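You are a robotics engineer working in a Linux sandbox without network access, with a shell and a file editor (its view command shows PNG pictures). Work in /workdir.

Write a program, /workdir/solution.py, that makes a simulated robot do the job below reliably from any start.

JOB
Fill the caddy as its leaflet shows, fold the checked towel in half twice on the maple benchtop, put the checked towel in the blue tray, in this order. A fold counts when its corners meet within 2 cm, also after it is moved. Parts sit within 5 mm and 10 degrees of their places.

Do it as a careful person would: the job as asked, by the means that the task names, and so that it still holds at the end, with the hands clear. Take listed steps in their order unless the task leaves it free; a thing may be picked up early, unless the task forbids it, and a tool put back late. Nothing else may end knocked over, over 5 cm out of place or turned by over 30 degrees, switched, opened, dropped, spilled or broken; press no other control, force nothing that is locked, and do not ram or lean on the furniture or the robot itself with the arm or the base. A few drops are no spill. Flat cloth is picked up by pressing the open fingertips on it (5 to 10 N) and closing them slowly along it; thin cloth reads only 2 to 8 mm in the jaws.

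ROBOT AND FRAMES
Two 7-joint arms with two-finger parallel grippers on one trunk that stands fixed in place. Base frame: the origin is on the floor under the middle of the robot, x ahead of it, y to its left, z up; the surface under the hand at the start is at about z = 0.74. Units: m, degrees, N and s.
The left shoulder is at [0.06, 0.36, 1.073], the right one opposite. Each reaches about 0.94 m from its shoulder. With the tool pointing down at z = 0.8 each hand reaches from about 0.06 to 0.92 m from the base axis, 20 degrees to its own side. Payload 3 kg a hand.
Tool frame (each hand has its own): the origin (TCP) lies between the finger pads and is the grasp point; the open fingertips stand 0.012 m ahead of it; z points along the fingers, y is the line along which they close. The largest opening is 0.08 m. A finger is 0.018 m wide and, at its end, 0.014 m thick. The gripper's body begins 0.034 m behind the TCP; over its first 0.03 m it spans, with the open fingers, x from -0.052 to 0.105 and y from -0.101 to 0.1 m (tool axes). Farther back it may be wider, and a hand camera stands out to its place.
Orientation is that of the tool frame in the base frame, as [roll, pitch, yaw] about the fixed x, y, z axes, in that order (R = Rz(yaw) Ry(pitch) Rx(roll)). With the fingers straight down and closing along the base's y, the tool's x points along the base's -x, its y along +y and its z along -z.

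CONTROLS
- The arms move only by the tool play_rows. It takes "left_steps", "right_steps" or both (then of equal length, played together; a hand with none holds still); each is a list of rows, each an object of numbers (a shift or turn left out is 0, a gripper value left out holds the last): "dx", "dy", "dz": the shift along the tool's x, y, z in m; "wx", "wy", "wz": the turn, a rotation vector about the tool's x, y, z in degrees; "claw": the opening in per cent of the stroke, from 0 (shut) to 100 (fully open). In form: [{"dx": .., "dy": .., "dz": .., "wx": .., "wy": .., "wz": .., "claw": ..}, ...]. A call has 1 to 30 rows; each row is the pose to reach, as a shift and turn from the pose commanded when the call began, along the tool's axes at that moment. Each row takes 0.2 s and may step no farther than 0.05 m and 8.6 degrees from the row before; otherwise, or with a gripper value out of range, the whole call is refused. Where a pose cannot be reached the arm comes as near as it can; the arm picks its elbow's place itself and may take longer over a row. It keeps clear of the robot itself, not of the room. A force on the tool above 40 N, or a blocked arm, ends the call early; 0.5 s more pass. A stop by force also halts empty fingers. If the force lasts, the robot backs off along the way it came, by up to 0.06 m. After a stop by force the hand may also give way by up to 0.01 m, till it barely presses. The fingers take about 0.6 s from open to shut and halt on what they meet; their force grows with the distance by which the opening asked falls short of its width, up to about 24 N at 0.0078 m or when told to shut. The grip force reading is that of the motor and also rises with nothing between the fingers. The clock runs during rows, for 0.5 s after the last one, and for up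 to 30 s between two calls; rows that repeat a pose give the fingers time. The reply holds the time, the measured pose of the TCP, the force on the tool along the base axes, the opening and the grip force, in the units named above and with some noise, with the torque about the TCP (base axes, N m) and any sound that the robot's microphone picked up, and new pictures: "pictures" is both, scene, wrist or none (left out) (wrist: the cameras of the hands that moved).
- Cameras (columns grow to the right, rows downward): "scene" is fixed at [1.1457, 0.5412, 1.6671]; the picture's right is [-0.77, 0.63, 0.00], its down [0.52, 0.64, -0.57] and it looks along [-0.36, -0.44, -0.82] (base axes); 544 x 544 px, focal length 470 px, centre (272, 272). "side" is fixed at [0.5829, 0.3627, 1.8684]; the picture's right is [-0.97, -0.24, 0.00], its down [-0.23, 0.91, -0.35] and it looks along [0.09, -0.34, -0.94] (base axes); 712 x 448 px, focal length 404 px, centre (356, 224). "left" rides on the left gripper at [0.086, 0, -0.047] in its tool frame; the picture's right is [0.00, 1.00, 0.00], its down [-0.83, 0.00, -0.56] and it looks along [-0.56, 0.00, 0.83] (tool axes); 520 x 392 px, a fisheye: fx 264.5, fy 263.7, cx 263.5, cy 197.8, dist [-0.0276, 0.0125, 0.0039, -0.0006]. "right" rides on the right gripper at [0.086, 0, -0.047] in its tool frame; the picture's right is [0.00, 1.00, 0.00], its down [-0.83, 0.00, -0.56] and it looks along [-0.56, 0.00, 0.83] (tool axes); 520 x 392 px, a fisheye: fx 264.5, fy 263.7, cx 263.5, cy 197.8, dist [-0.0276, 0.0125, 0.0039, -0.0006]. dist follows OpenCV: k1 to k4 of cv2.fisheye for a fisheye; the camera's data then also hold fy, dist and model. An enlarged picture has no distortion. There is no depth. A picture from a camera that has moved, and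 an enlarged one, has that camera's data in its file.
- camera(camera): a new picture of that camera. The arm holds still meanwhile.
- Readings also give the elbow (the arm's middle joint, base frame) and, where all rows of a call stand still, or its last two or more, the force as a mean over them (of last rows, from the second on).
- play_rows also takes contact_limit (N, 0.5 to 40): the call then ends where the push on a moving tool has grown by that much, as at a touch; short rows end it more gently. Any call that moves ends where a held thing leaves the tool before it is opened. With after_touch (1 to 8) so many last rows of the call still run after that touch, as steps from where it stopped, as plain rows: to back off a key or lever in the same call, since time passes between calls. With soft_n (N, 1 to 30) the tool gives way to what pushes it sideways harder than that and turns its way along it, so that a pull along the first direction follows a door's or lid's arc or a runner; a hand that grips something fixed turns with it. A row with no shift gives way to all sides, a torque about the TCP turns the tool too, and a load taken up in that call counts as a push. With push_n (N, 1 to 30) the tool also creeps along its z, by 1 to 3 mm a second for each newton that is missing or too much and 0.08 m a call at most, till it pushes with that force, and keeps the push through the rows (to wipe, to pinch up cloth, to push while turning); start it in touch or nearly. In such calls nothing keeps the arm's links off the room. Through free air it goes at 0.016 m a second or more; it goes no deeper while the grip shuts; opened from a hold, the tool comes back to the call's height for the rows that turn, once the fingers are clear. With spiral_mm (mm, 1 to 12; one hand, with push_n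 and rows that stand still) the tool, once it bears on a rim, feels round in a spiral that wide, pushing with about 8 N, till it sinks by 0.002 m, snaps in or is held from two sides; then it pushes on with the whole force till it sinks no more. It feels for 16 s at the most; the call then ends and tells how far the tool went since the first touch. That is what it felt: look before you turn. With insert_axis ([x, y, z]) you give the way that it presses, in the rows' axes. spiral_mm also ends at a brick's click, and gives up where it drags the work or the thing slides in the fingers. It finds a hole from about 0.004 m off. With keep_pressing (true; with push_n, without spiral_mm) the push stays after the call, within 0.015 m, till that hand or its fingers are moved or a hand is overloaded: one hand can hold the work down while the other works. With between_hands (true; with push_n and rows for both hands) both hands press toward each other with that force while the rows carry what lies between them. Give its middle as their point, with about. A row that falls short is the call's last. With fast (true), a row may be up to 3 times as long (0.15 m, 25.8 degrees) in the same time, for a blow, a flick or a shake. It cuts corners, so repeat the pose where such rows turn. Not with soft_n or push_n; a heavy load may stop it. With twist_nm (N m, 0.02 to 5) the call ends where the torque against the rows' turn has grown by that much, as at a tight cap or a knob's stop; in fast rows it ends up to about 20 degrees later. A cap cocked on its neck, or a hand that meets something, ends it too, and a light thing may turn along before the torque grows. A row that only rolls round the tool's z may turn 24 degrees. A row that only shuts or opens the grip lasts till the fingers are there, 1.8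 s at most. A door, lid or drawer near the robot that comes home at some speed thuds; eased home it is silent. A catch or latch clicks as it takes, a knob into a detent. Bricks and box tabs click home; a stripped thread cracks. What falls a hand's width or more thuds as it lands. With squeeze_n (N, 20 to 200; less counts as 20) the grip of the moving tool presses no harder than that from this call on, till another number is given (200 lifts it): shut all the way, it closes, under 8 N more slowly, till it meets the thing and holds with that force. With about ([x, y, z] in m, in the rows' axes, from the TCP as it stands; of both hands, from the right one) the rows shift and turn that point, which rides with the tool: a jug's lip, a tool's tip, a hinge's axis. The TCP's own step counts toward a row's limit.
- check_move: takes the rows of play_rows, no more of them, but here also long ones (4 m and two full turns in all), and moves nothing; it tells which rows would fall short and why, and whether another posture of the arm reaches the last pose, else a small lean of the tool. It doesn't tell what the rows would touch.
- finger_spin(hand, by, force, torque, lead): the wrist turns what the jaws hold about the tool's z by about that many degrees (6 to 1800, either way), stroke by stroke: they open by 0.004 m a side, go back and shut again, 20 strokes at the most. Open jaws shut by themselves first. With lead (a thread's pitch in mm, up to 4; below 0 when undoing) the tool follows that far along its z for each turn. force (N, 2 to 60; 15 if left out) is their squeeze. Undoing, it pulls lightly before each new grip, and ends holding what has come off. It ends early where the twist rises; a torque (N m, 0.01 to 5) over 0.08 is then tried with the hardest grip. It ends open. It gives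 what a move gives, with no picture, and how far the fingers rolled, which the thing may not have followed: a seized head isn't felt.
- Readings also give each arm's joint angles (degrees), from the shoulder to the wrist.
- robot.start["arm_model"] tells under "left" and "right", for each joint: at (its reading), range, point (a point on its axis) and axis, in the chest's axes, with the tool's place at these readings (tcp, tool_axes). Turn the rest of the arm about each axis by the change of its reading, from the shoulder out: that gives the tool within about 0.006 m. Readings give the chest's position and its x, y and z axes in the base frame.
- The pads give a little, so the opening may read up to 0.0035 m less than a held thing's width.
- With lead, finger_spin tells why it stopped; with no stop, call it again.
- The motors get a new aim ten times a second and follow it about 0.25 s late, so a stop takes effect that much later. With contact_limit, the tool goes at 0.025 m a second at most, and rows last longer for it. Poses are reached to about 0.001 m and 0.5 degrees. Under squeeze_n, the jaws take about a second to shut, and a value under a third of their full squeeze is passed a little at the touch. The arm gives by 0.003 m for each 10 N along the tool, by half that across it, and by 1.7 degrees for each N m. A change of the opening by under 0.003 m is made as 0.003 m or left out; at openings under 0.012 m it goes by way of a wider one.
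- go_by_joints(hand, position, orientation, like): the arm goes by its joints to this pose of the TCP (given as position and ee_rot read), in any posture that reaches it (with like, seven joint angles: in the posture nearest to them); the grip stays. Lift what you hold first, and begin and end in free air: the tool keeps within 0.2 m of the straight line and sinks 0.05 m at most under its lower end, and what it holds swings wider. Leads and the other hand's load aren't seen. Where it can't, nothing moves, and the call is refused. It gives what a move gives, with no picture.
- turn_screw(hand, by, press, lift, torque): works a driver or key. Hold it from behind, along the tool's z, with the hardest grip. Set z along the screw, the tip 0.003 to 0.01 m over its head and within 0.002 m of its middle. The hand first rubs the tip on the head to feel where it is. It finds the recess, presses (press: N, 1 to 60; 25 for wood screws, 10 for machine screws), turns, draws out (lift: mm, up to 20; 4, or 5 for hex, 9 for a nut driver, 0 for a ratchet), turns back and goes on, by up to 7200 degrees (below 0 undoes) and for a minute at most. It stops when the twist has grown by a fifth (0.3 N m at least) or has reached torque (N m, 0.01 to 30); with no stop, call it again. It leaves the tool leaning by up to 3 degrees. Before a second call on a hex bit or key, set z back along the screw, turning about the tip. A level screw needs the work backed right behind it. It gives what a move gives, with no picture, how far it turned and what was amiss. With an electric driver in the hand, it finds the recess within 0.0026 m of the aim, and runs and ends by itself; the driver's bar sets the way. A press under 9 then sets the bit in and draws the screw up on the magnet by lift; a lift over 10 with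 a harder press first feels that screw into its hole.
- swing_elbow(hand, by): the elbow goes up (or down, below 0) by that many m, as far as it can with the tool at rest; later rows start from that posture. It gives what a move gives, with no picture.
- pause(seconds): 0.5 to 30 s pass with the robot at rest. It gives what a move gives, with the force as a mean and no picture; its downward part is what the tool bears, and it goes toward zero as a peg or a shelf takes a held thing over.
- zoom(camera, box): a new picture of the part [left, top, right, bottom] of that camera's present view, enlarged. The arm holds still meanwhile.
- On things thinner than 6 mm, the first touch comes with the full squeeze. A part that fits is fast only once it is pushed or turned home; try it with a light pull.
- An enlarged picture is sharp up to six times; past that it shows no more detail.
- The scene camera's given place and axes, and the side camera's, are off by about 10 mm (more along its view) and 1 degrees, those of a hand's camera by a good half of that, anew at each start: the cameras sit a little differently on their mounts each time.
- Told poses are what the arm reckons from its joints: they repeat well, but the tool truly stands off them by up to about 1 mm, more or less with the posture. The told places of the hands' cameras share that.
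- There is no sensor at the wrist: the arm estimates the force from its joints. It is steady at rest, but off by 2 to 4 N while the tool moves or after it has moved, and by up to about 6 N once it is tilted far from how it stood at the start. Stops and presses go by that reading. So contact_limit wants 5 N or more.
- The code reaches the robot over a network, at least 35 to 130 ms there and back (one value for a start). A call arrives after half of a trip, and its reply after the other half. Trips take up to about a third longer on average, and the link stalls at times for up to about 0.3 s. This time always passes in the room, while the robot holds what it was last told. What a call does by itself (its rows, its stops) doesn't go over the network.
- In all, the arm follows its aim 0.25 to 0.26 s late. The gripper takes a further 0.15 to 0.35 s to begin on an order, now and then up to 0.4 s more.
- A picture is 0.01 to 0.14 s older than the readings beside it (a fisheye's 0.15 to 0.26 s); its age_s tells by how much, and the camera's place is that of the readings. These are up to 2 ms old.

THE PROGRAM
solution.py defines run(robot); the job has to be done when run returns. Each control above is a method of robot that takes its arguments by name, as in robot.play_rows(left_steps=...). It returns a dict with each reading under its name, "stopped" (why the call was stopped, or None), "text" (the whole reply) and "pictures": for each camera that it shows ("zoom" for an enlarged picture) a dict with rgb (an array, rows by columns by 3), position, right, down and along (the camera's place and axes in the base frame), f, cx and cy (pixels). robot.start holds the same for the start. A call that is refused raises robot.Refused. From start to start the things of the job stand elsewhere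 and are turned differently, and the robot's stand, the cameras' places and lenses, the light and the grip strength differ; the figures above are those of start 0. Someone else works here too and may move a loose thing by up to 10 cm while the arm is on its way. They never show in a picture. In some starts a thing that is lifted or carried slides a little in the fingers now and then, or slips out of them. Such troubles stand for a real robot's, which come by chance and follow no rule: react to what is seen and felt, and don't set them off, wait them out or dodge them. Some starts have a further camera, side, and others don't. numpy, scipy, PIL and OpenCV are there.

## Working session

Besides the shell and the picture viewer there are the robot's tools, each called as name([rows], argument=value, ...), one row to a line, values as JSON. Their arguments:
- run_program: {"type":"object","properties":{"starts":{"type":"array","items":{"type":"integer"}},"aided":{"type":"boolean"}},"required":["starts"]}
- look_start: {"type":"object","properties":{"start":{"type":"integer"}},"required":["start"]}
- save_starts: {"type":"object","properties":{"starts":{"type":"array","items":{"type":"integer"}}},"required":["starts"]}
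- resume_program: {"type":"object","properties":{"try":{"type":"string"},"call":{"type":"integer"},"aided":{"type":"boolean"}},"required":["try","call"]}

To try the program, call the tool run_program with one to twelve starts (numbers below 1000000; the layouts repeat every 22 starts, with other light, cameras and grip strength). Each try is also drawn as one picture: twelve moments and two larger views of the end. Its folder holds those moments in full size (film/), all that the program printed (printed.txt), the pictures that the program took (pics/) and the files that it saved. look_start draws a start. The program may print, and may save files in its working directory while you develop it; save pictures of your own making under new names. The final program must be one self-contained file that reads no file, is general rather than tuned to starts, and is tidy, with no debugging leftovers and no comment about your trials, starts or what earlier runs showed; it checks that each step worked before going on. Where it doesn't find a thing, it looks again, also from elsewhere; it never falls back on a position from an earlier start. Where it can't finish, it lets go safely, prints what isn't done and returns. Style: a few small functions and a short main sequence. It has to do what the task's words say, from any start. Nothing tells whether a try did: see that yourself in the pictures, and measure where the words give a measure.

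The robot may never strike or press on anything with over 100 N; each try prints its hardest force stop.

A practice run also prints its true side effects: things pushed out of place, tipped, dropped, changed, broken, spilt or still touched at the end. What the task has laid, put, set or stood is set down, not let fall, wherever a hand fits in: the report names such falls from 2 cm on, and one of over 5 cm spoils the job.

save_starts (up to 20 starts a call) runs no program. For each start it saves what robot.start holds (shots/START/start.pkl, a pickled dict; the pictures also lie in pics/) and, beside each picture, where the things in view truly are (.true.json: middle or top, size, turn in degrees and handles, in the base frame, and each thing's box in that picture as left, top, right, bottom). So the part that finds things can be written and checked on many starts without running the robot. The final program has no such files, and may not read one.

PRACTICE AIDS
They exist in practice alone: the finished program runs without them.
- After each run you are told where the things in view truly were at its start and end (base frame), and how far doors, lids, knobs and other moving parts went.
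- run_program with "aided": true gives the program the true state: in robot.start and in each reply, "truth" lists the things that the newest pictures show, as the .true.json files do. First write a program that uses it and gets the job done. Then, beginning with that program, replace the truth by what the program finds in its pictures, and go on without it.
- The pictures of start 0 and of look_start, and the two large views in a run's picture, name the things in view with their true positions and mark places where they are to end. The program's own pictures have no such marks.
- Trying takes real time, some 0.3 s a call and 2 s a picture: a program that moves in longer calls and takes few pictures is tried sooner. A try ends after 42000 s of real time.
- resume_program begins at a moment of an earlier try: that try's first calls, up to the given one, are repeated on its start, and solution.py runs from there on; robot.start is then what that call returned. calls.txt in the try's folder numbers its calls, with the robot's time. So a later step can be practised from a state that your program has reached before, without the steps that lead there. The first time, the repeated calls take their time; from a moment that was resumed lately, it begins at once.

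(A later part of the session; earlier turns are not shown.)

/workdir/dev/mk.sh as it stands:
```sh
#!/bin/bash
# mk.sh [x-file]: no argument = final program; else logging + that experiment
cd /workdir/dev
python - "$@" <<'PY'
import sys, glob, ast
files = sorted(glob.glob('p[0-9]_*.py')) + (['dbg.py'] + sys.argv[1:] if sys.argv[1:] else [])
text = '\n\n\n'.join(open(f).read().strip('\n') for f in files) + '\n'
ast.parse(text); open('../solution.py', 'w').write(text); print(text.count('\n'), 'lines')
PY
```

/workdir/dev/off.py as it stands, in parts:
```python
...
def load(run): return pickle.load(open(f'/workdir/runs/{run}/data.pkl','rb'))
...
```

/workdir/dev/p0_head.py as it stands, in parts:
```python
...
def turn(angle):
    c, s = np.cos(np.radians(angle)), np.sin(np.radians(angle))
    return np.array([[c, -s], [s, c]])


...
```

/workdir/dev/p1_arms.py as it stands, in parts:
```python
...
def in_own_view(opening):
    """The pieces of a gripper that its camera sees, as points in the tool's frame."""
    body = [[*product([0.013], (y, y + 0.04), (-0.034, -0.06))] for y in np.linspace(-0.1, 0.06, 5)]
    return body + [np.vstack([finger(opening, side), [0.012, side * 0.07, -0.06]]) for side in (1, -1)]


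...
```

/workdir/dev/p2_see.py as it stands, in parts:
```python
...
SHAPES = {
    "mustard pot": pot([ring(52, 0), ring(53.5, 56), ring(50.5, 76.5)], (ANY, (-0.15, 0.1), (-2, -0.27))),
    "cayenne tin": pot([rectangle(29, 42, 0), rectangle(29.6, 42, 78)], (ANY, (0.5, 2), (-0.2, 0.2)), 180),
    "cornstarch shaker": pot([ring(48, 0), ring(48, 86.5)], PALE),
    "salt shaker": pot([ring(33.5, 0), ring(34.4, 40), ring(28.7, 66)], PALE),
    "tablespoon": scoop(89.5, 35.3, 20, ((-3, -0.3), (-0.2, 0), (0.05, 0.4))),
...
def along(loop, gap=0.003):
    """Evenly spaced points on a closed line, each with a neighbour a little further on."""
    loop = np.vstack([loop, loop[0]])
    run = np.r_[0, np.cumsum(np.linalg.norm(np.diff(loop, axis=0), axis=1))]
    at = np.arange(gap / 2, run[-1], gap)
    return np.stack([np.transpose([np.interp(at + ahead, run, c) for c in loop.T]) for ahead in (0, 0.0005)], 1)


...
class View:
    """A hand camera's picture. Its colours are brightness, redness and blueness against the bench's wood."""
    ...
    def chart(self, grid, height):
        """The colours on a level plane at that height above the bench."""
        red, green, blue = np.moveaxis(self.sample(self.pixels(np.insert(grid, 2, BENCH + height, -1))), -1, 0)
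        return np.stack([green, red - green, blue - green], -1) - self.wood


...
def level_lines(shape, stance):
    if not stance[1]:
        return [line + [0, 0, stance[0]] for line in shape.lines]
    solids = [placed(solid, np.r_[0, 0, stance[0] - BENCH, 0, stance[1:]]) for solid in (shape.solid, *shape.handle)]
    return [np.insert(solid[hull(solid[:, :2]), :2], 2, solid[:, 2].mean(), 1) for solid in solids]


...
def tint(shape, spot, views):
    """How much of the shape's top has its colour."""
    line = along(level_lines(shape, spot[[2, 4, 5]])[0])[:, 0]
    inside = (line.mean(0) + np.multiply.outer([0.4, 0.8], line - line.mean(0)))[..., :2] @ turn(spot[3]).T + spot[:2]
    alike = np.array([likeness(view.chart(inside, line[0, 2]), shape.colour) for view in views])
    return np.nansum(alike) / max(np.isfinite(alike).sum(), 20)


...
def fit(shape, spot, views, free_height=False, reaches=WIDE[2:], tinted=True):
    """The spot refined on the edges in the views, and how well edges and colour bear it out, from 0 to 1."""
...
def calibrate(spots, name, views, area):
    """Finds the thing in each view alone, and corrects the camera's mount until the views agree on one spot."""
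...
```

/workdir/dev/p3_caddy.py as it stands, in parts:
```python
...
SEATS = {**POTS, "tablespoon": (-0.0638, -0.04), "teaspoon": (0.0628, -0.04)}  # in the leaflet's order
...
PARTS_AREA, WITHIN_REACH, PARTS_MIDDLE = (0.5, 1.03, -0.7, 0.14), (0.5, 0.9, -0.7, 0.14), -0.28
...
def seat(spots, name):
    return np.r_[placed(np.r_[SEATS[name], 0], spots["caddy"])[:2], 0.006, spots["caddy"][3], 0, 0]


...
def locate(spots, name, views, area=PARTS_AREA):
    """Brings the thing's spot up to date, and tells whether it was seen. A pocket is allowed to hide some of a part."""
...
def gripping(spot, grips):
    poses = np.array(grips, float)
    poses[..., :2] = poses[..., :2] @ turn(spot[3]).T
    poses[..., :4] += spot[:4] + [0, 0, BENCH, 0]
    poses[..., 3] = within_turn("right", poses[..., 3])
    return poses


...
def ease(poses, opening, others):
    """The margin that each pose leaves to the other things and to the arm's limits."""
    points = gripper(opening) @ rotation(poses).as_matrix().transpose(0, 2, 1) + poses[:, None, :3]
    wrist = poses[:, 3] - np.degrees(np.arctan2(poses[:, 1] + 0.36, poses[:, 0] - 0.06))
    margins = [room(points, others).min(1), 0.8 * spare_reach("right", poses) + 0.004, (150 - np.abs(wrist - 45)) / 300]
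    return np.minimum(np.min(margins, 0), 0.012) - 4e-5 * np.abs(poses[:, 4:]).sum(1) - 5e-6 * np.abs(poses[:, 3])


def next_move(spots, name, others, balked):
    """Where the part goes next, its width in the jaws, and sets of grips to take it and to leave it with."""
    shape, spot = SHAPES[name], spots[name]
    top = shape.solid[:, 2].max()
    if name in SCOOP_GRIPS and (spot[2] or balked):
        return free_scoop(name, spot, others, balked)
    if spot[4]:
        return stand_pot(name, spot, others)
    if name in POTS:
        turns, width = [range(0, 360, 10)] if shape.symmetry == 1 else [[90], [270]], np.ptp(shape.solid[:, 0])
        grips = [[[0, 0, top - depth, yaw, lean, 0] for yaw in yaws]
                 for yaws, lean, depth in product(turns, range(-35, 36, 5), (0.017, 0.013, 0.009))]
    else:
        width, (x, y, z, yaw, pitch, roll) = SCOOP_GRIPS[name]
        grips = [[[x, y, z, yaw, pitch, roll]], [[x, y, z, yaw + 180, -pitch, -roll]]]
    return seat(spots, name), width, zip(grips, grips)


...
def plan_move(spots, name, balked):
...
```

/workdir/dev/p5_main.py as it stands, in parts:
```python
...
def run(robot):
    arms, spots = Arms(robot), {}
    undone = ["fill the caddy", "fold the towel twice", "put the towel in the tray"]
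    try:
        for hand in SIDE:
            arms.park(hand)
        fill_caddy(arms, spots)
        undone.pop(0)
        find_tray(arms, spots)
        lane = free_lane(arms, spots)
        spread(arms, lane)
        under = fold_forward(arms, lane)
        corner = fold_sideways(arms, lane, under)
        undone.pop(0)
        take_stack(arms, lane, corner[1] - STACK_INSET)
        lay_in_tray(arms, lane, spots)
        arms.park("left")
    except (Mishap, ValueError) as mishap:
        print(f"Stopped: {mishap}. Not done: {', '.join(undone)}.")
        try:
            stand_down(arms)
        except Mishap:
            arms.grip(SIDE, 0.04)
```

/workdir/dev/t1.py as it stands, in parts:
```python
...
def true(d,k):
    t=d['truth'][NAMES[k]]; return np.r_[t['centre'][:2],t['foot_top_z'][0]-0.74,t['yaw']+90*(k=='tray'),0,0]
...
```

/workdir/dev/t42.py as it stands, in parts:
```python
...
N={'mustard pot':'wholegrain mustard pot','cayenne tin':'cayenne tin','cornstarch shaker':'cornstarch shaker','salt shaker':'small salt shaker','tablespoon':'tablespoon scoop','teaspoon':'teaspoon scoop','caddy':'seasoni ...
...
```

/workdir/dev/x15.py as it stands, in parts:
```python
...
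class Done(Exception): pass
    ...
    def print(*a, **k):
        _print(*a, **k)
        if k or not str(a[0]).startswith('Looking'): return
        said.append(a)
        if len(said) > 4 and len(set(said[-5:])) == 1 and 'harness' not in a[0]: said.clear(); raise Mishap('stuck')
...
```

View /workdir/view/m.png

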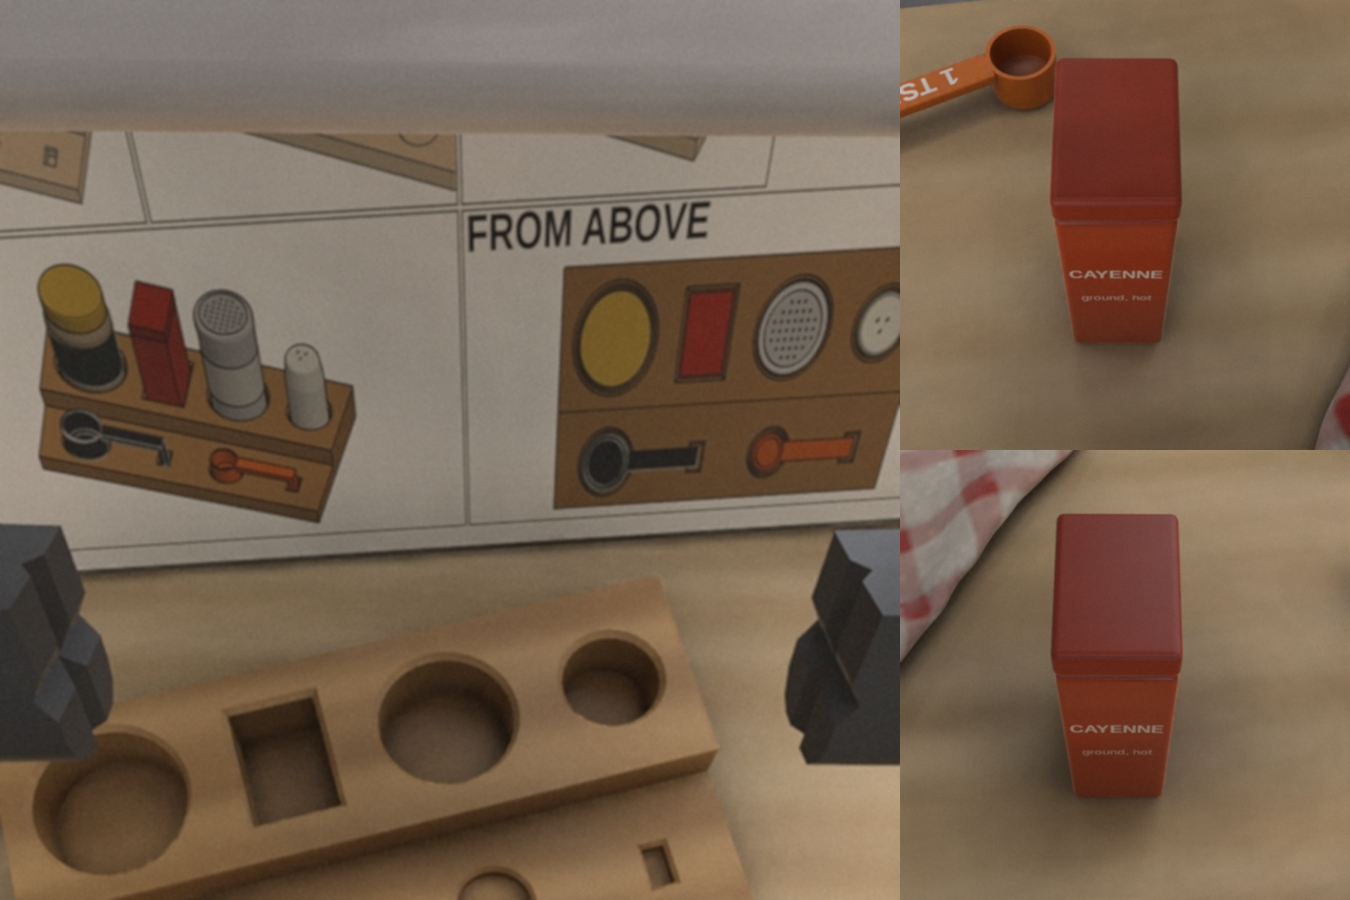

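```bash
cd /workdir && python - <<'E'
p='dev/p3_caddy.py'; s=open(p).read()
old=s[s.index("        turns, width = [range"):s.index("    else:\n        width, (x, y, z, yaw")]
s=s.replace(old,"""        yaws, width = range(0, 360, 10) if shape.symmetry == 1 else (90, 270), np.ptp(shape.solid[:, 0])
        grips = [[[0, 0, top - depth, yaw, lean, 0] for yaw in yaws]
                 for lean, depth in product(range(-35, 36, 5), (0.017, 0.013, 0.009))]
""")
open(p,'w').write(s)
p='dev/p5_main.py'; s=open(p).read()
s=s.replace("except (Mishap, ValueError) as mishap:","except Exception as mishap:")
open(p,'w').write(s)
E
cat > dev/t47.py <<'E'
exec(open('/workdir/dev/t42.py').read().split('def one')[0])
for k in range(22):
    T=json.load(open(sorted(glob.glob(f'/workdir/shots/{k}/pics/*scene*.true.json'))[0])); T={t['name']:t for t in (T['things'] if isinstance(T,dict) else T)}
    spots={n:np.r_[T[m]['centre'][:2],0,T[m]['yaw'],0,0] for n,m in N.items() if m in T}; name='cayenne tin'
    spots['mustard pot']=seat(spots,'mustard pot'); spots[name][3]+=180; p=plan_move(spots,name,False); others={k:s for k,s in spots.items() if k!=name}
    m=lambda sp,g,o:round(1000*ease(gripping(sp,[g]),p.width+o,others)[0]+.04*np.abs(g[4:]).sum())
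    print(k,gripping(spots[name],p.pick)[3:5].round(),gripping(p.goal,p.put)[3].round(),m(spots[name],p.pick,.016),m(p.goal,p.put,.008),end=' | ')
E
python dev/t47.py; ls runs/093_start2209/pics | tail -4; cat runs/093_start2209/pics/$(ls runs/093_start2209/pics | grep json | tail -1) | head -c 500
```

```text
0 [42. 10.] -6.0 12 4 | 1 [24.  5.] 5.0 12 4 | 2 [35. 10.] 3.0 12 4 | 3 [44.  5.] 10.0 12 5 | 4 [28. 10.] -6.0 12 4 | 5 [-10.  10.] 9.0 12 4 | 6 [ 1. 10.] -13.0 12 4 | 7 [11.  5.] 3.0 12 5 | 8 [-15.   5.] 8.0 12 5 | 9 [14.  5.] -1.0 12 5 | 10 [39. 10.] -9.0 12 4 | 11 [-2. 10.] 8.0 12 4 | 12 [25.  5.] 6.0 12 4 | 13 [41. 10.] 10.0 12 4 | 14 [0. 5.] 12.0 12 5 | 15 [5. 5.] 4.0 12 5 | 16 [-8. 10.] 15.0 12 3 | 17 [24. 10.] 5.0 12 4 | 18 [31.  5.] -2.0 12 5 | 19 [11. 10.] -3.0 12 4 | 20 [21. 10.] -13.0 12 4 | 21 [20. 15.] -19.0 12 1 | 379_left.json
379_left.png
383_left.json
383_left.png
{"position": [0.7401, 0.5127, 1.0382], "right": [0.9262, -0.3695, 0.0756], "down": [-0.3647, -0.8263, 0.4291], "along": [-0.096, -0.425, -0.9001], "f": 264.5, "cx": 263.5, "cy": 197.8, "fy": 263.7, "dist": [-0.0276, 0.0125, 0.0039, -0.0006], "model": "fisheye", "age_s": 0.232}
```

```bash
cd /workdir && cat > dev/fin.py <<'E'
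# end pictures of clean runs: caddy (last survey) and towel (last left picture)
import sys,glob,cv2,numpy as np
tiles=[]
for r in sorted(glob.glob(f'/workdir/runs/{sys.argv[1]}_*')):
    P=[p for p in sorted(glob.glob(r+'/pics/*.png')) if '/000_' not in p]
    k=next(i for i,p in enumerate(P) if p.endswith('left.png'))
    a=cv2.imread(P[k-1])[30:250,110:410]; b=cv2.resize(cv2.imread(P[-1])[0:300,80:440],(264,220),interpolation=cv2.INTER_AREA)
    t=np.hstack([a,b]); cv2.putText(t,r.split('start')[-1],(3,16),0,.55,(255,0,0),2); tiles.append(t)
tiles+=[tiles[0]*0]*(-len(tiles)%3)
cv2.imwrite('/workdir/view/m.png',np.vstack([np.hstack(tiles[i:i+3]) for i in range(0,len(tiles),3)]))
E
python dev/fin.py 093; awk 'length>120' dev/p[0-9]_*.py; dev/mk.sh
```

```text
1146 lines
```

View /workdir/view/m.png

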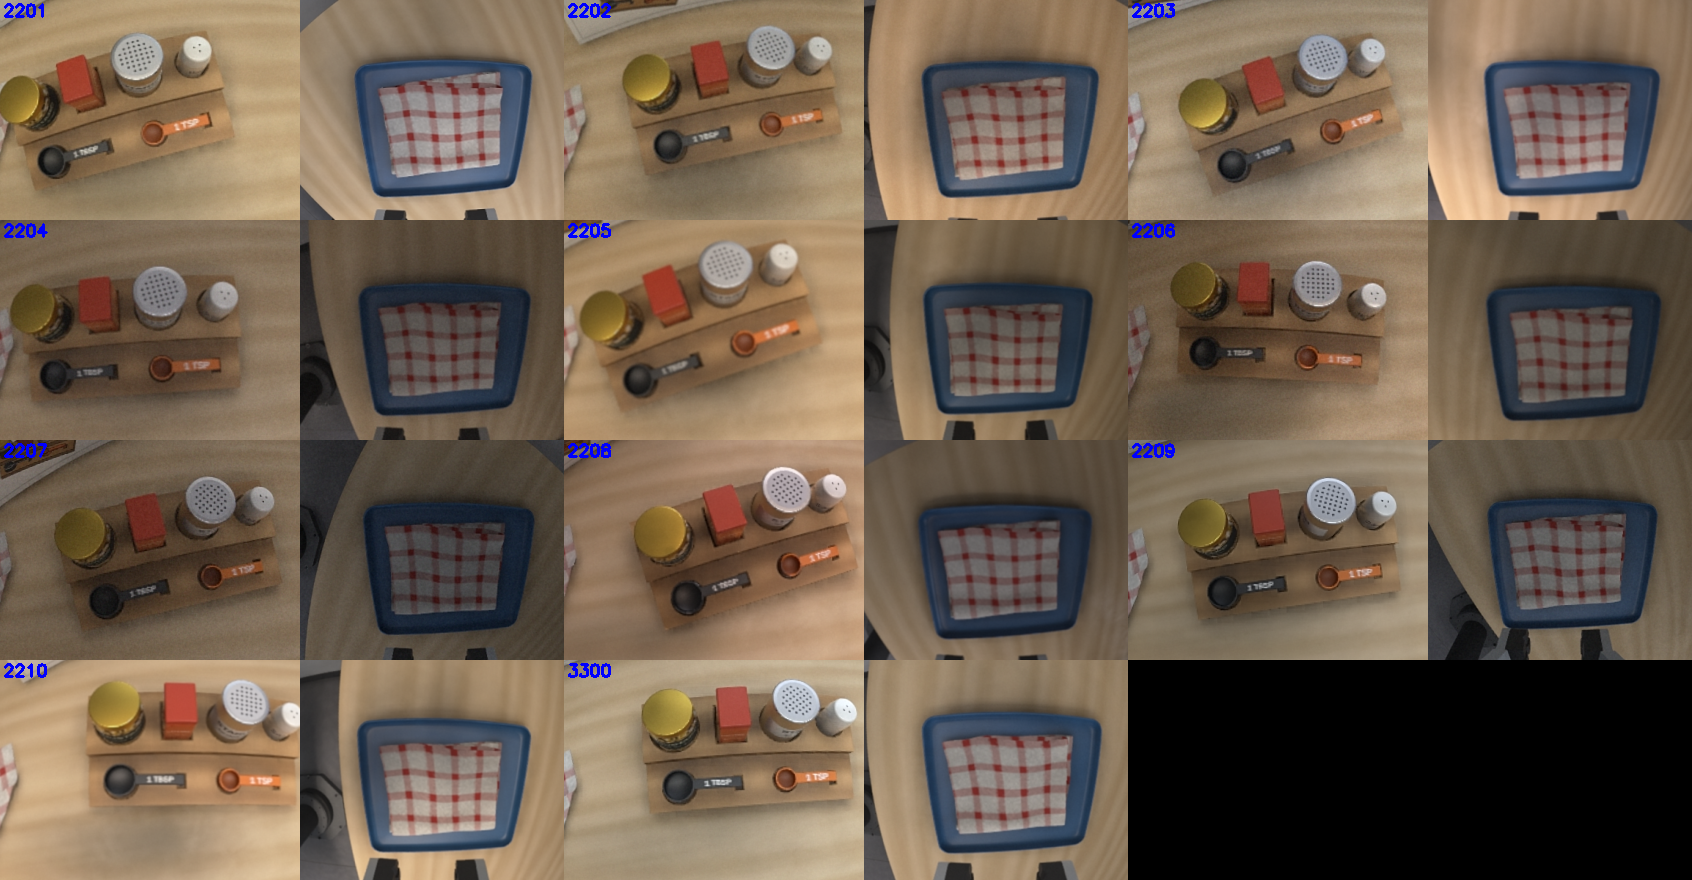

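```bash
cd /workdir && cp solution.py dev/clean_097.txt && diff dev/clean_093.txt solution.py
```

```text
587c587
<         turns, width = [range(0, 360, 10)] if shape.symmetry == 1 else [[90], [270]], np.ptp(shape.solid[:, 0])
---
>         yaws, width = range(0, 360, 10) if shape.symmetry == 1 else (90, 270), np.ptp(shape.solid[:, 0])
589c589
<                  for yaws, lean, depth in product(turns, range(-35, 36, 5), (0.017, 0.013, 0.009))]
---
>                  for lean, depth in product(range(-35, 36, 5), (0.017, 0.013, 0.009))]
1141c1141
<     except (Mishap, ValueError) as mishap:
---
>     except Exception as mishap:
```

run_program(starts=[3311,3312,3313,3314,3315,3316,3317,3318,3319,3320,3321])

```text
start 3311: the program ran to its end; ended at 478 s after 228 calls; force stops 0; side effects: none; picture: runs/097_start3311/film.png
truly, at the start (base frame, m): seasoning caddy middle [0.851, -0.29, 0.753], turned -82.0 degrees; wholegrain mustard pot middle [0.716, -0.292, 0.778], turned -85.0 degrees; cayenne tin middle [0.715, -0.135, 0.779], turned -92.0 degrees; cornstarch shaker middle [0.725, -0.39, 0.783], turned -87.0 degrees; small salt shaker middle [0.693, -0.226, 0.774], turned -78.0 degrees; tablespoon scoop middle [0.636, -0.346, 0.75], turned -68.0 degrees; teaspoon scoop middle [0.647, -0.14, 0.748], turned -118.0 degrees; checked towel middle [0.767, 0.066, 0.745], its own corners [[0.588, 0.21, 0.744], [0.809, 0.107, 0.763], [0.916, -0.11, 0.741], [0.9, 0.207, 0.741]], 65% lying open; maple benchtop top [0.93, 0.0, 0.74], turned -90.0 degrees; linen tray top [0.792, 0.397, 0.744], turned -76.0 degrees
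truly, at the end (base frame, m): seasoning caddy middle [0.853, -0.289, 0.753], turned -82.0 degrees; wholegrain mustard pot middle [0.87, -0.196, 0.784], turned -77.0 degrees; cayenne tin middle [0.879, -0.26, 0.785], turned -82.0 degrees; cornstarch shaker middle [0.887, -0.322, 0.789], turned -90.0 degrees; small salt shaker middle [0.896, -0.384, 0.78], turned -80.0 degrees; tablespoon scoop middle [0.806, -0.231, 0.756], turned -82.0 degrees; teaspoon scoop middle [0.822, -0.356, 0.754], turned -81.0 degrees; checked towel middle [0.779, 0.402, 0.749], its own corners [[0.666, 0.444, 0.749], [0.671, 0.443, 0.748], [0.673, 0.45, 0.747], [0.677, 0.446, 0.745]], 27% lying open; maple benchtop top [0.93, 0.0, 0.74], turned -90.0 degrees; linen tray top [0.792, 0.397, 0.744], turned -76.0 degrees; blue tray middle [0.792, 0.397, 0.75], turned -76.0 degrees

start 3312: the program ran to its end; ended at 656 s after 296 calls; force stops 0; side effects: none; picture: runs/097_start3312/film.png
truly, at the start (base frame, m): seasoning caddy middle [0.841, -0.286, 0.753], turned -84.0 degrees; wholegrain mustard pot middle [0.705, -0.287, 0.778], turned -95.0 degrees; cayenne tin middle [0.663, -0.083, 0.779], turned -65.0 degrees; cornstarch shaker middle [0.688, -0.367, 0.783], turned -100.0 degrees; small salt shaker middle [0.695, -0.195, 0.774], turned -77.0 degrees; tablespoon scoop middle [0.575, -0.206, 0.75], turned -90.0 degrees; teaspoon scoop middle [0.591, -0.087, 0.748], turned -116.0 degrees; checked towel middle [0.767, 0.067, 0.745], its own corners [[0.588, 0.21, 0.744], [0.809, 0.107, 0.763], [0.916, -0.11, 0.741], [0.9, 0.208, 0.741]], 65% lying open; maple benchtop top [0.93, 0.0, 0.74], turned -90.0 degrees; linen tray top [0.806, 0.406,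 0.744], turned -85.0 degrees; blue tray middle [0.806, 0.406, 0.75], turned -85.0 degrees
truly, at the end (base frame, m): seasoning caddy middle [0.84, -0.287, 0.753], turned -85.0 degrees; wholegrain mustard pot middle [0.863, -0.194, 0.784], turned -119.0 degrees; cayenne tin middle [0.868, -0.259, 0.785], turned -85.0 degrees; cornstarch shaker middle [0.873, -0.321, 0.789], turned -105.0 degrees; small salt shaker middle [0.879, -0.384, 0.78], turned -82.0 degrees; tablespoon scoop middle [0.796, -0.226, 0.756], turned -86.0 degrees; teaspoon scoop middle [0.806, -0.351, 0.754], turned -84.0 degrees; checked towel middle [0.791, 0.412, 0.748], its own corners [[0.692, 0.479, 0.751], [0.698, 0.477, 0.75], [0.698, 0.481, 0.746], [0.699, 0.475, 0.745]], 26% lying open; maple benchtop top [0.93, 0.0, 0.74], turned -90.0 degrees; linen tray top [0.803, 0.406, 0.744], turned -85.0 degrees; blue tray middle [0.803, 0.406, 0.75], turned -85.0 degrees
Looking again: something has slipped out of the jaws.

start 3313: the program ran to its end; ended at 617 s after 284 calls; force stops 0; side effects: none; picture: runs/097_start3313/film.png
truly, at the start (base frame, m): seasoning caddy middle [0.856, -0.33, 0.753], turned -80.0 degrees; wholegrain mustard pot middle [0.705, -0.271, 0.778], turned -86.0 degrees; cayenne tin middle [0.734, -0.077, 0.779], turned -49.0 degrees; cornstarch shaker middle [0.714, -0.38, 0.783], turned -105.0 degrees; small salt shaker middle [0.778, -0.148, 0.774], turned -81.0 degrees; tablespoon scoop middle [0.579, -0.263, 0.75], turned -90.0 degrees; teaspoon scoop middle [0.623, -0.088, 0.748], turned -61.0 degrees; checked towel middle [0.767, 0.066, 0.745], its own corners [[0.588, 0.21, 0.744], [0.809, 0.107, 0.763], [0.916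, -0.11, 0.741], [0.9, 0.207, 0.741]], 65% lying open; maple benchtop top [0.93, 0.0, 0.74], turned -90.0 degrees; linen tray top [0.725, 0.405, 0.744], turned -101.0 degrees; blue tray middle [0.725, 0.405, 0.75], turned -101.0 degrees
truly, at the end (base frame, m): seasoning caddy middle [0.856, -0.33, 0.753], turned -80.0 degrees; wholegrain mustard pot middle [0.87, -0.236, 0.784], turned -84.0 degrees; cayenne tin middle [0.881, -0.299, 0.785], turned -80.0 degrees; cornstarch shaker middle [0.893, -0.36, 0.789], turned -105.0 degrees; small salt shaker middle [0.903, -0.422, 0.78], turned -61.0 degrees; tablespoon scoop middle [0.807, -0.273, 0.756], turned -82.0 degrees; teaspoon scoop middle [0.828, -0.399, 0.754], turned -80.0 degrees; checked towel middle [0.712, 0.41, 0.749], its own corners [[0.639, 0.506, 0.75], [0.641, 0.497, 0.748], [0.642, 0.504, 0.746], [0.64, 0.497, 0.745]], 27% lying open; maple benchtop top [0.93, 0.0, 0.74], turned -90.0 degrees; linen tray top [0.724, 0.405, 0.744], turned -101.0 degrees; blue tray middle [0.724, 0.405, 0.75], turned -101.0 degrees
Looking again: something has slipped out of the jaws.
Looking again: the tablespoon is not where it should be.

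start 3314: the program ran to its end; ended at 466 s after 221 calls; force stops 0; side effects: none; picture: runs/097_start3314/film.png
truly, at the start (base frame, m): seasoning caddy middle [0.848, -0.338, 0.753], turned -78.0 degrees; wholegrain mustard pot middle [0.697, -0.274, 0.778], turned -86.0 degrees; cayenne tin middle [0.713, -0.119, 0.779], turned -90.0 degrees; cornstarch shaker middle [0.709, -0.364, 0.783], turned -97.0 degrees; small salt shaker middle [0.71, -0.21, 0.774], turned -83.0 degrees; tablespoon scoop middle [0.625, -0.319, 0.75], turned -101.0 degrees; teaspoon scoop middle [0.601, -0.089, 0.748], turned -121.0 degrees; checked towel middle [0.767, 0.066, 0.745], its own corners [[0.588, 0.21, 0.744], [0.809, 0.107, 0.763], [0.916, -0.11, 0.741], [0.9, 0.207, 0.741]], 65% lying open; maple benchtop top [0.93, 0.0, 0.74], turned -90.0 degrees; linen tray top [0.738, 0.392, 0.744], turned -99.0 degrees; blue tray middle [0.738, 0.392, 0.75], turned -99.0 degrees
truly, at the end (base frame, m): seasoning caddy middle [0.848, -0.339, 0.753], turned -78.0 degrees; wholegrain mustard pot middle [0.86, -0.244, 0.784], turned -83.0 degrees; cayenne tin middle [0.872, -0.307, 0.785], turned -78.0 degrees; cornstarch shaker middle [0.886, -0.368, 0.789], turned -95.0 degrees; small salt shaker middle [0.898, -0.43, 0.78], turned -81.0 degrees; tablespoon scoop middle [0.796, -0.284, 0.756], turned -80.0 degrees; teaspoon scoop middle [0.822, -0.407, 0.754], turned -78.0 degrees; checked towel middle [0.728, 0.399, 0.748], its own corners [[0.645, 0.489, 0.748], [0.651, 0.483, 0.747], [0.658, 0.488, 0.746], [0.655, 0.48, 0.745]], 27% lying open; maple benchtop top [0.93, 0.0, 0.74], turned -90.0 degrees; linen tray top [0.738, 0.392, 0.744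], turned -99.0 degrees; blue tray middle [0.738, 0.392, 0.75], turned -99.0 degrees

start 3315: the program ran to its end; ended at 489 s after 221 calls; force stops 0; side effects: none; picture: runs/097_start3315/film.png
truly, at the start (base frame, m): seasoning caddy middle [0.836, -0.264, 0.753], turned -86.0 degrees; wholegrain mustard pot middle [0.709, -0.299, 0.778], turned -79.0 degrees; cayenne tin middle [0.7, -0.066, 0.779], turned -85.0 degrees; cornstarch shaker middle [0.793, -0.467, 0.783], turned -64.0 degrees; small salt shaker middle [0.681, -0.205, 0.774], turned -93.0 degrees; tablespoon scoop middle [0.623, -0.301, 0.75], turned -79.0 degrees; teaspoon scoop middle [0.586, -0.069, 0.748], turned -112.0 degrees; checked towel middle [0.767, 0.066, 0.745], its own corners [[0.588, 0.21, 0.744], [0.809, 0.107, 0.763], [0.916, -0.11, 0.741], [0.9, 0.207, 0.741]], 65% lying open; maple benchtop top [0.93, 0.0, 0.74], turned -90.0 degrees; linen tray top [0.839, 0.357, 0.744], turned -95.0 degrees; blue tray middle [0.839, 0.357, 0.75], turned -95.0 degrees
truly, at the end (base frame, m): seasoning caddy middle [0.836, -0.265, 0.753], turned -85.0 degrees; wholegrain mustard pot middle [0.86, -0.173, 0.784], turned -74.0 degrees; cayenne tin middle [0.863, -0.238, 0.785], turned -86.0 degrees; cornstarch shaker middle [0.87, -0.3, 0.789], turned -70.0 degrees; small salt shaker middle [0.873, -0.363, 0.78], turned -88.0 degrees; tablespoon scoop middle [0.793, -0.204, 0.756], turned -86.0 degrees; teaspoon scoop middle [0.801, -0.331, 0.754], turned -86.0 degrees; checked towel middle [0.826, 0.362, 0.749], its own corners [[0.734, 0.444, 0.751], [0.74, 0.438, 0.749], [0.746, 0.445, 0.746], [0.745, 0.439, 0.745]], 26% lying open; maple benchtop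 top [0.93, 0.0, 0.74], turned -90.0 degrees; linen tray top [0.837, 0.357, 0.744], turned -95.0 degrees

start 3316: the program ran to its end; ended at 487 s after 232 calls; force stops 0; side effects: none; picture: runs/097_start3316/film.png
truly, at the start (base frame, m): seasoning caddy middle [0.856, -0.326, 0.753], turned -75.0 degrees; wholegrain mustard pot middle [0.696, -0.276, 0.778], turned -86.0 degrees; cayenne tin middle [0.672, -0.079, 0.779], turned -98.0 degrees; cornstarch shaker middle [0.681, -0.41, 0.783], turned -89.0 degrees; small salt shaker middle [0.714, -0.198, 0.774], turned -81.0 degrees; tablespoon scoop middle [0.58, -0.287, 0.75], turned -93.0 degrees; teaspoon scoop middle [0.587, -0.128, 0.748], turned -72.0 degrees; checked towel middle [0.767, 0.066, 0.745], its own corners [[0.588, 0.21, 0.744], [0.809, 0.107, 0.763], [0.916, -0.11, 0.741], [0.9, 0.207, 0.741]], 65% lying open; maple benchtop top [0.93, 0.0, 0.74], turned -90.0 degrees; linen tray top [0.806, 0.399, 0.744], turned -111.0 degrees
truly, at the end (base frame, m): seasoning caddy middle [0.857, -0.326, 0.753], turned -75.0 degrees; wholegrain mustard pot middle [0.862, -0.231, 0.784], turned -91.0 degrees; cayenne tin middle [0.88, -0.292, 0.785], turned -75.0 degrees; cornstarch shaker middle [0.896, -0.353, 0.789], turned -94.0 degrees; small salt shaker middle [0.912, -0.414, 0.78], turned -86.0 degrees; tablespoon scoop middle [0.803, -0.274, 0.756], turned -75.0 degrees; teaspoon scoop middle [0.836, -0.396, 0.754], turned -74.0 degrees; checked towel middle [0.8, 0.411, 0.749], its own corners [[0.733, 0.512, 0.749], [0.738, 0.505, 0.748], [0.744, 0.511, 0.746], [0.739, 0.505, 0.745]], 27% lying open; maple benchtop top [0.93, 0.0, 0.74], turned -90.0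 degrees; linen tray top [0.806, 0.399, 0.744], turned -111.0 degrees; blue tray middle [0.806, 0.399, 0.75], turned -111.0 degrees

start 3317: the program ran to its end; ended at 522 s after 247 calls; force stops 0; side effects: none; picture: runs/097_start3317/film.png
truly, at the start (base frame, m): seasoning caddy middle [0.849, -0.325, 0.753], turned -85.0 degrees; wholegrain mustard pot middle [0.707, -0.275, 0.778], turned -101.0 degrees; cayenne tin middle [0.68, -0.091, 0.779], turned -66.0 degrees; cornstarch shaker middle [0.707, -0.419, 0.783], turned -72.0 degrees; small salt shaker middle [0.735, -0.193, 0.774], turned -88.0 degrees; tablespoon scoop middle [0.6, -0.321, 0.75], turned -55.0 degrees; teaspoon scoop middle [0.601, -0.141, 0.748], turned -76.0 degrees; checked towel middle [0.767, 0.066, 0.745], its own corners [[0.588, 0.21, 0.744], [0.809, 0.107, 0.763], [0.916, -0.11, 0.741], [0.9, 0.207, 0.741]], 65% lying open; maple benchtop top [0.93, 0.0, 0.74], turned -90.0 degrees; linen tray top [0.843, 0.443, 0.744], turned -116.0 degrees
truly, at the end (base frame, m): seasoning caddy middle [0.849, -0.325, 0.753], turned -85.0 degrees; wholegrain mustard pot middle [0.873, -0.232, 0.784], turned -130.0 degrees; cayenne tin middle [0.878, -0.297, 0.785], turned -85.0 degrees; cornstarch shaker middle [0.883, -0.359, 0.789], turned -78.0 degrees; small salt shaker middle [0.888, -0.422, 0.78], turned -83.0 degrees; tablespoon scoop middle [0.806, -0.264, 0.756], turned -85.0 degrees; teaspoon scoop middle [0.814, -0.392, 0.754], turned -85.0 degrees; checked towel middle [0.835, 0.456, 0.748], its own corners [[0.781, 0.563, 0.75], [0.785, 0.559, 0.749], [0.79, 0.562, 0.746], [0.785, 0.556, 0.745]], 27% lying open; maple benchtop top [0.93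, 0.0, 0.74], turned -90.0 degrees; linen tray top [0.842, 0.443, 0.744], turned -116.0 degrees; blue tray middle [0.842, 0.443, 0.75], turned -116.0 degrees
Looking again: the mustard pot is not where it should be.

start 3318: the program ran to its end; ended at 492 s after 239 calls; force stops 0; side effects: none; picture: runs/097_start3318/film.png
truly, at the start (base frame, m): seasoning caddy middle [0.827, -0.276, 0.753], turned -92.0 degrees; wholegrain mustard pot middle [0.702, -0.279, 0.778], turned -79.0 degrees; cayenne tin middle [0.708, -0.125, 0.779], turned -59.0 degrees; cornstarch shaker middle [0.707, -0.411, 0.783], turned -99.0 degrees; small salt shaker middle [0.685, -0.211, 0.774], turned -107.0 degrees; tablespoon scoop middle [0.626, -0.278, 0.75], turned -95.0 degrees; teaspoon scoop middle [0.578, -0.042, 0.748], turned -113.0 degrees; checked towel middle [0.767, 0.066, 0.745], its own corners [[0.588, 0.21, 0.744], [0.809, 0.107, 0.763], [0.916, -0.11, 0.741], [0.9, 0.207, 0.741]], 65% lying open; maple benchtop top [0.93, 0.0, 0.74], turned -90.0 degrees; linen tray top [0.824, 0.406, 0.744], turned -82.0 degrees
truly, at the end (base frame, m): seasoning caddy middle [0.828, -0.276, 0.753], turned -92.0 degrees; wholegrain mustard pot middle [0.86, -0.187, 0.784], turned -81.0 degrees; cayenne tin middle [0.858, -0.252, 0.785], turned -92.0 degrees; cornstarch shaker middle [0.856, -0.312, 0.789], turned -101.0 degrees; small salt shaker middle [0.855, -0.376, 0.78], turned -109.0 degrees; tablespoon scoop middle [0.791, -0.21, 0.756], turned -92.0 degrees; teaspoon scoop middle [0.787, -0.337, 0.754], turned -91.0 degrees; checked towel middle [0.807, 0.409, 0.749], its own corners [[0.705, 0.472, 0.751], [0.71, 0.468, 0.749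], [0.711, 0.474, 0.747], [0.713, 0.468, 0.745]], 27% lying open; maple benchtop top [0.93, 0.0, 0.74], turned -90.0 degrees; linen tray top [0.822, 0.406, 0.744], turned -82.0 degrees; blue tray middle [0.822, 0.406, 0.75], turned -82.0 degrees

start 3319: the program ran to its end; ended at 465 s after 219 calls; force stops 0; side effects: none; picture: runs/097_start3319/film.png
truly, at the start (base frame, m): seasoning caddy middle [0.85, -0.266, 0.753], turned -93.0 degrees; wholegrain mustard pot middle [0.712, -0.295, 0.778], turned -80.0 degrees; cayenne tin middle [0.715, -0.047, 0.779], turned -79.0 degrees; cornstarch shaker middle [0.774, -0.456, 0.783], turned -119.0 degrees; small salt shaker middle [0.722, -0.211, 0.774], turned -109.0 degrees; tablespoon scoop middle [0.595, -0.321, 0.75], turned -104.0 degrees; teaspoon scoop middle [0.583, -0.145, 0.748], turned -92.0 degrees; checked towel middle [0.767, 0.066, 0.745], its own corners [[0.588, 0.21, 0.744], [0.809, 0.107, 0.763], [0.916, -0.11, 0.741], [0.9, 0.207, 0.741]], 65% lying open; maple benchtop top [0.93, 0.0, 0.74], turned -90.0 degrees; linen tray top [0.731, 0.391, 0.744], turned -117.0 degrees; blue tray middle [0.731, 0.391, 0.75], turned -117.0 degrees
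truly, at the end (base frame, m): seasoning caddy middle [0.85, -0.266, 0.753], turned -93.0 degrees; wholegrain mustard pot middle [0.885, -0.178, 0.784], turned -83.0 degrees; cayenne tin middle [0.882, -0.242, 0.785], turned -93.0 degrees; cornstarch shaker middle [0.878, -0.302, 0.789], turned -122.0 degrees; small salt shaker middle [0.874, -0.368, 0.78], turned -112.0 degrees; tablespoon scoop middle [0.815, -0.199, 0.756], turned -95.0 degrees; teaspoon scoop middle [0.807, -0.325, 0.754], turned -93.0 degrees; checked towel middle [0.725, 0.404, 0.748], its own corners [[0.673, 0.513, 0.749], [0.674, 0.506, 0.747], [0.681, 0.509, 0.746], [0.675, 0.503, 0.745]], 27% lying open; maple benchtop top [0.93, 0.0, 0.74], turned -90.0 degrees; linen tray top [0.73, 0.391, 0.744], turned -117.0 degrees; blue tray middle [0.73, 0.391, 0.75], turned -117.0 degrees

start 3320: the program ran to its end; ended at 667 s after 298 calls; force stops 0; side effects: none; picture: runs/097_start3320/film.png
truly, at the start (base frame, m): seasoning caddy middle [0.846, -0.279, 0.753], turned -103.0 degrees; wholegrain mustard pot middle [0.694, -0.292, 0.778], turned -109.0 degrees; cayenne tin middle [0.693, -0.035, 0.779], turned -69.0 degrees; cornstarch shaker middle [0.697, -0.424, 0.783], turned -87.0 degrees; small salt shaker middle [0.708, -0.211, 0.774], turned -90.0 degrees; tablespoon scoop middle [0.594, -0.325, 0.75], turned -93.0 degrees; teaspoon scoop middle [0.601, -0.104, 0.748], turned -114.0 degrees; checked towel middle [0.767, 0.066, 0.745], its own corners [[0.588, 0.21, 0.744], [0.809, 0.107, 0.763], [0.916, -0.11, 0.741], [0.9, 0.207, 0.741]], 65% lying open; maple benchtop top [0.93, 0.0, 0.74], turned -90.0 degrees; linen tray top [0.832, 0.39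, 0.744], turned -110.0 degrees; blue tray middle [0.832, 0.39, 0.75], turned -110.0 degrees
truly, at the end (base frame, m): seasoning caddy middle [0.846, -0.279, 0.753], turned -103.0 degrees; wholegrain mustard pot middle [0.896, -0.198, 0.784], turned -111.0 degrees; cayenne tin middle [0.881, -0.261, 0.785], turned -103.0 degrees; cornstarch shaker middle [0.868, -0.321, 0.789], turned -156.0 degrees; small salt shaker middle [0.852, -0.383, 0.78], turned -96.0 degrees; tablespoon scoop middle [0.822, -0.208, 0.756], turned -105.0 degrees; teaspoon scoop middle [0.794, -0.33, 0.754], turned -102.0 degrees; checked towel middle [0.824, 0.404, 0.748], its own corners [[0.754, 0.504, 0.75], [0.76, 0.499, 0.749], [0.765, 0.503, 0.747], [0.764, 0.497, 0.745]], 27% lying open; maple benchtop top [0.93, 0.0, 0.74], turned -90.0 degrees; linen tray top [0.831, 0.39, 0.744], turned -110.0 degrees; blue tray middle [0.831, 0.39, 0.75], turned -110.0 degrees
Looking again: something has slipped out of the jaws.

start 3321: the program ran to its end; ended at 742 s after 296 calls; force stops 0; side effects: none; picture: runs/097_start3321/film.png
truly, at the start (base frame, m): seasoning caddy middle [0.855, -0.286, 0.753], turned -109.0 degrees; wholegrain mustard pot middle [0.699, -0.292, 0.778], turned -82.0 degrees; cayenne tin middle [0.721, -0.097, 0.779], turned -70.0 degrees; cornstarch shaker middle [0.67, -0.396, 0.783], turned -105.0 degrees; small salt shaker middle [0.631, -0.078, 0.774], turned -85.0 degrees; tablespoon scoop middle [0.594, -0.343, 0.75], turned -107.0 degrees; teaspoon scoop middle [0.64, -0.155, 0.748], turned -91.0 degrees; checked towel middle [0.767, 0.067, 0.745], its own corners [[0.588, 0.21, 0.744], [0.809, 0.107, 0.763],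 [0.916, -0.11, 0.741], [0.9, 0.208, 0.741]], 65% lying open; maple benchtop top [0.93, 0.0, 0.74], turned -90.0 degrees; linen tray top [0.832, 0.353, 0.744], turned -80.0 degrees
truly, at the end (base frame, m): seasoning caddy middle [0.855, -0.286, 0.753], turned -109.0 degrees; wholegrain mustard pot middle [0.913, -0.209, 0.784], turned -80.0 degrees; cayenne tin middle [0.892, -0.27, 0.785], turned -108.0 degrees; cornstarch shaker middle [0.67, -0.398, 0.783], turned -105.0 degrees; small salt shaker middle [0.631, -0.078, 0.774], turned -85.0 degrees; tablespoon scoop middle [0.594, -0.343, 0.75], turned -107.0 degrees; teaspoon scoop middle [0.64, -0.155, 0.748], turned -91.0 degrees; checked towel middle [0.767, 0.067, 0.745], its own corners [[0.588, 0.21, 0.744], [0.809, 0.107, 0.763], [0.916, -0.11, 0.741], [0.9, 0.208, 0.741]], 65% lying open; maple benchtop top [0.93, 0.0, 0.74], turned -90.0 degrees; linen tray top [0.832, 0.353, 0.744], turned -80.0 degrees; blue tray middle [0.832, 0.353, 0.75], turned -80.0 degrees
Looking again: the caddy or the cornstarch shaker was not seen.
Looking again: the caddy or the cornstarch shaker was not seen.
Looking again: the caddy or the cornstarch shaker was not seen.
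Looking again: the caddy or the mustard pot was not seen.
Looking again: the caddy or the cornstarch shaker was not seen.
Looking again: the caddy or the cornstarch shaker was not seen.
Looking again: the caddy or the cornstarch shaker was not seen.
Looking again: the caddy or the mustard pot was not seen.
Looking again: the caddy or the cornstarch shaker was not seen.
Looking again: the caddy or the cornstarch shaker was not seen.
Looking again: the caddy or the cornstarch shaker was not seen.
Looking again: the caddy or the mustard pot was not seen.
Looking again: the caddy or the cornstarch shaker was not seen.
Looking again: the caddy or the cornstarch shaker was not seen.
Looking again: the caddy or the cornstarch shaker was not seen.
Looking again: the caddy or the mustard pot was not seen.
Looking again: the caddy or the cornstarch shaker was not seen.
Looking again: the caddy or the cornstarch shaker was not seen.
Looking again: the caddy or the cornstarch shaker was not seen.
Looking again: the caddy or the mustard pot was not seen.
Stopped: not in the caddy: mustard pot, cornstarch shaker, salt shaker, tablespoon, teaspoon. Not done: fill the caddy, fold the towel twice, put the towel in the tray.
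```

```bash
cd /workdir; cat >> dev/off.py <<'E'
def pic_views(run,first=0,count=5,cam='right',width=0.08,mount=None):
    P=[p for p in sorted(glob.glob(f'/workdir/runs/{run}/pics/*_{cam}.png')) if '/000_' not in p]; out=[]; mount=np.zeros(6) if mount is None else mount
    A=np.array([[0,1,0],[-0.83,0,-0.56],[-0.56,0,0.83]])
    for p in P[:1]+P[first:first+count]:
        d=json.load(open(p[:-4]+'.json')); d['rgb']=cv2.imread(p)[...,::-1]
        R=np.array([d[k] for k in ('right','down','along')]).T@A; pos=d['position']-R@[0.086,0,-0.047]
        out.append(View(d,mount,[q@R.T+pos for q in in_own_view(width)],out[0].wood if out else None))
    return out[1:]
def first_survey(run):
    V=pic_views(run); spots={}; calibrate(spots,'caddy',V,PARTS_AREA); seen=[n for n in ('caddy',*SEATS) if locate(spots,n,V)]; return V,spots,seen
def top_colours(shape,spot,V):
    line=along(level_lines(shape,spot[[2,4,5]])[0])[:,0]
    inside=(line.mean(0)+np.multiply.outer([0.4,0.8],line-line.mean(0)))[...,:2]@turn(spot[3]).T+spot[:2]
    return np.array([v.chart(inside,line[0,2]) for v in V]).reshape(len(V),-1,3)
E
cat > dev/t48.py <<'E'
exec(open('/workdir/dev/off.py').read())
V,spots,seen=first_survey('097_start3321'); print(seen,V[0].mount,[v.wood for v in V])
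spots['cornstarch shaker']=np.array([.67,-.396,0,0,0,0])
for n,s in spots.items():
    f=fit(SHAPES[n],s,V,tinted=False); print(n,f.spot,'edges',round(f.quality,2),'tint',round(tint(SHAPES[n],f.spot,V),2),np.nanmedian(top_colours(SHAPES[n],f.spot,V),(0,1)))
cv2.imwrite('/workdir/view/m.png',np.hstack([v.picture['rgb'][...,::-1] for v in V[::2]]))
E
python dev/t48.py
```

```text
['caddy', 'mustard pot', 'cayenne tin', 'tablespoon'] [ 0.001  0.002  0.015 -0.006  0.011  0.004] [array([ 5.578,  0.001, -0.204], dtype=float32), array([ 5.577,  0.001, -0.202], dtype=float32), array([ 5.578,  0.001, -0.195], dtype=float32), array([ 5.577,  0.001, -0.196], dtype=float32), array([ 5.578,  0.   , -0.194], dtype=float32)]
caddy [  0.855  -0.285   0.    251.449   0.      0.   ] edges 0.75 tint 0.68 [-0.18   0.172 -0.129]
mustard pot [ 0.699 -0.292  0.     0.     0.     0.   ] edges 0.81 tint 0.74 [-0.002  0.002 -0.546]
cayenne tin [  0.721  -0.096   0.    110.933   0.      0.   ] edges 0.92 tint 0.99 [-0.857  0.835 -0.072]
tablespoon [  0.594  -0.343   0.    253.596   0.      0.   ] edges 0.9 tint 0.79 [-0.954  0.031  0.183]
cornstarch shaker [ 0.67  -0.396  0.     0.     0.     0.   ] edges 0.62 tint 0.17 [ 0.001 -0.001  0.197]
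```

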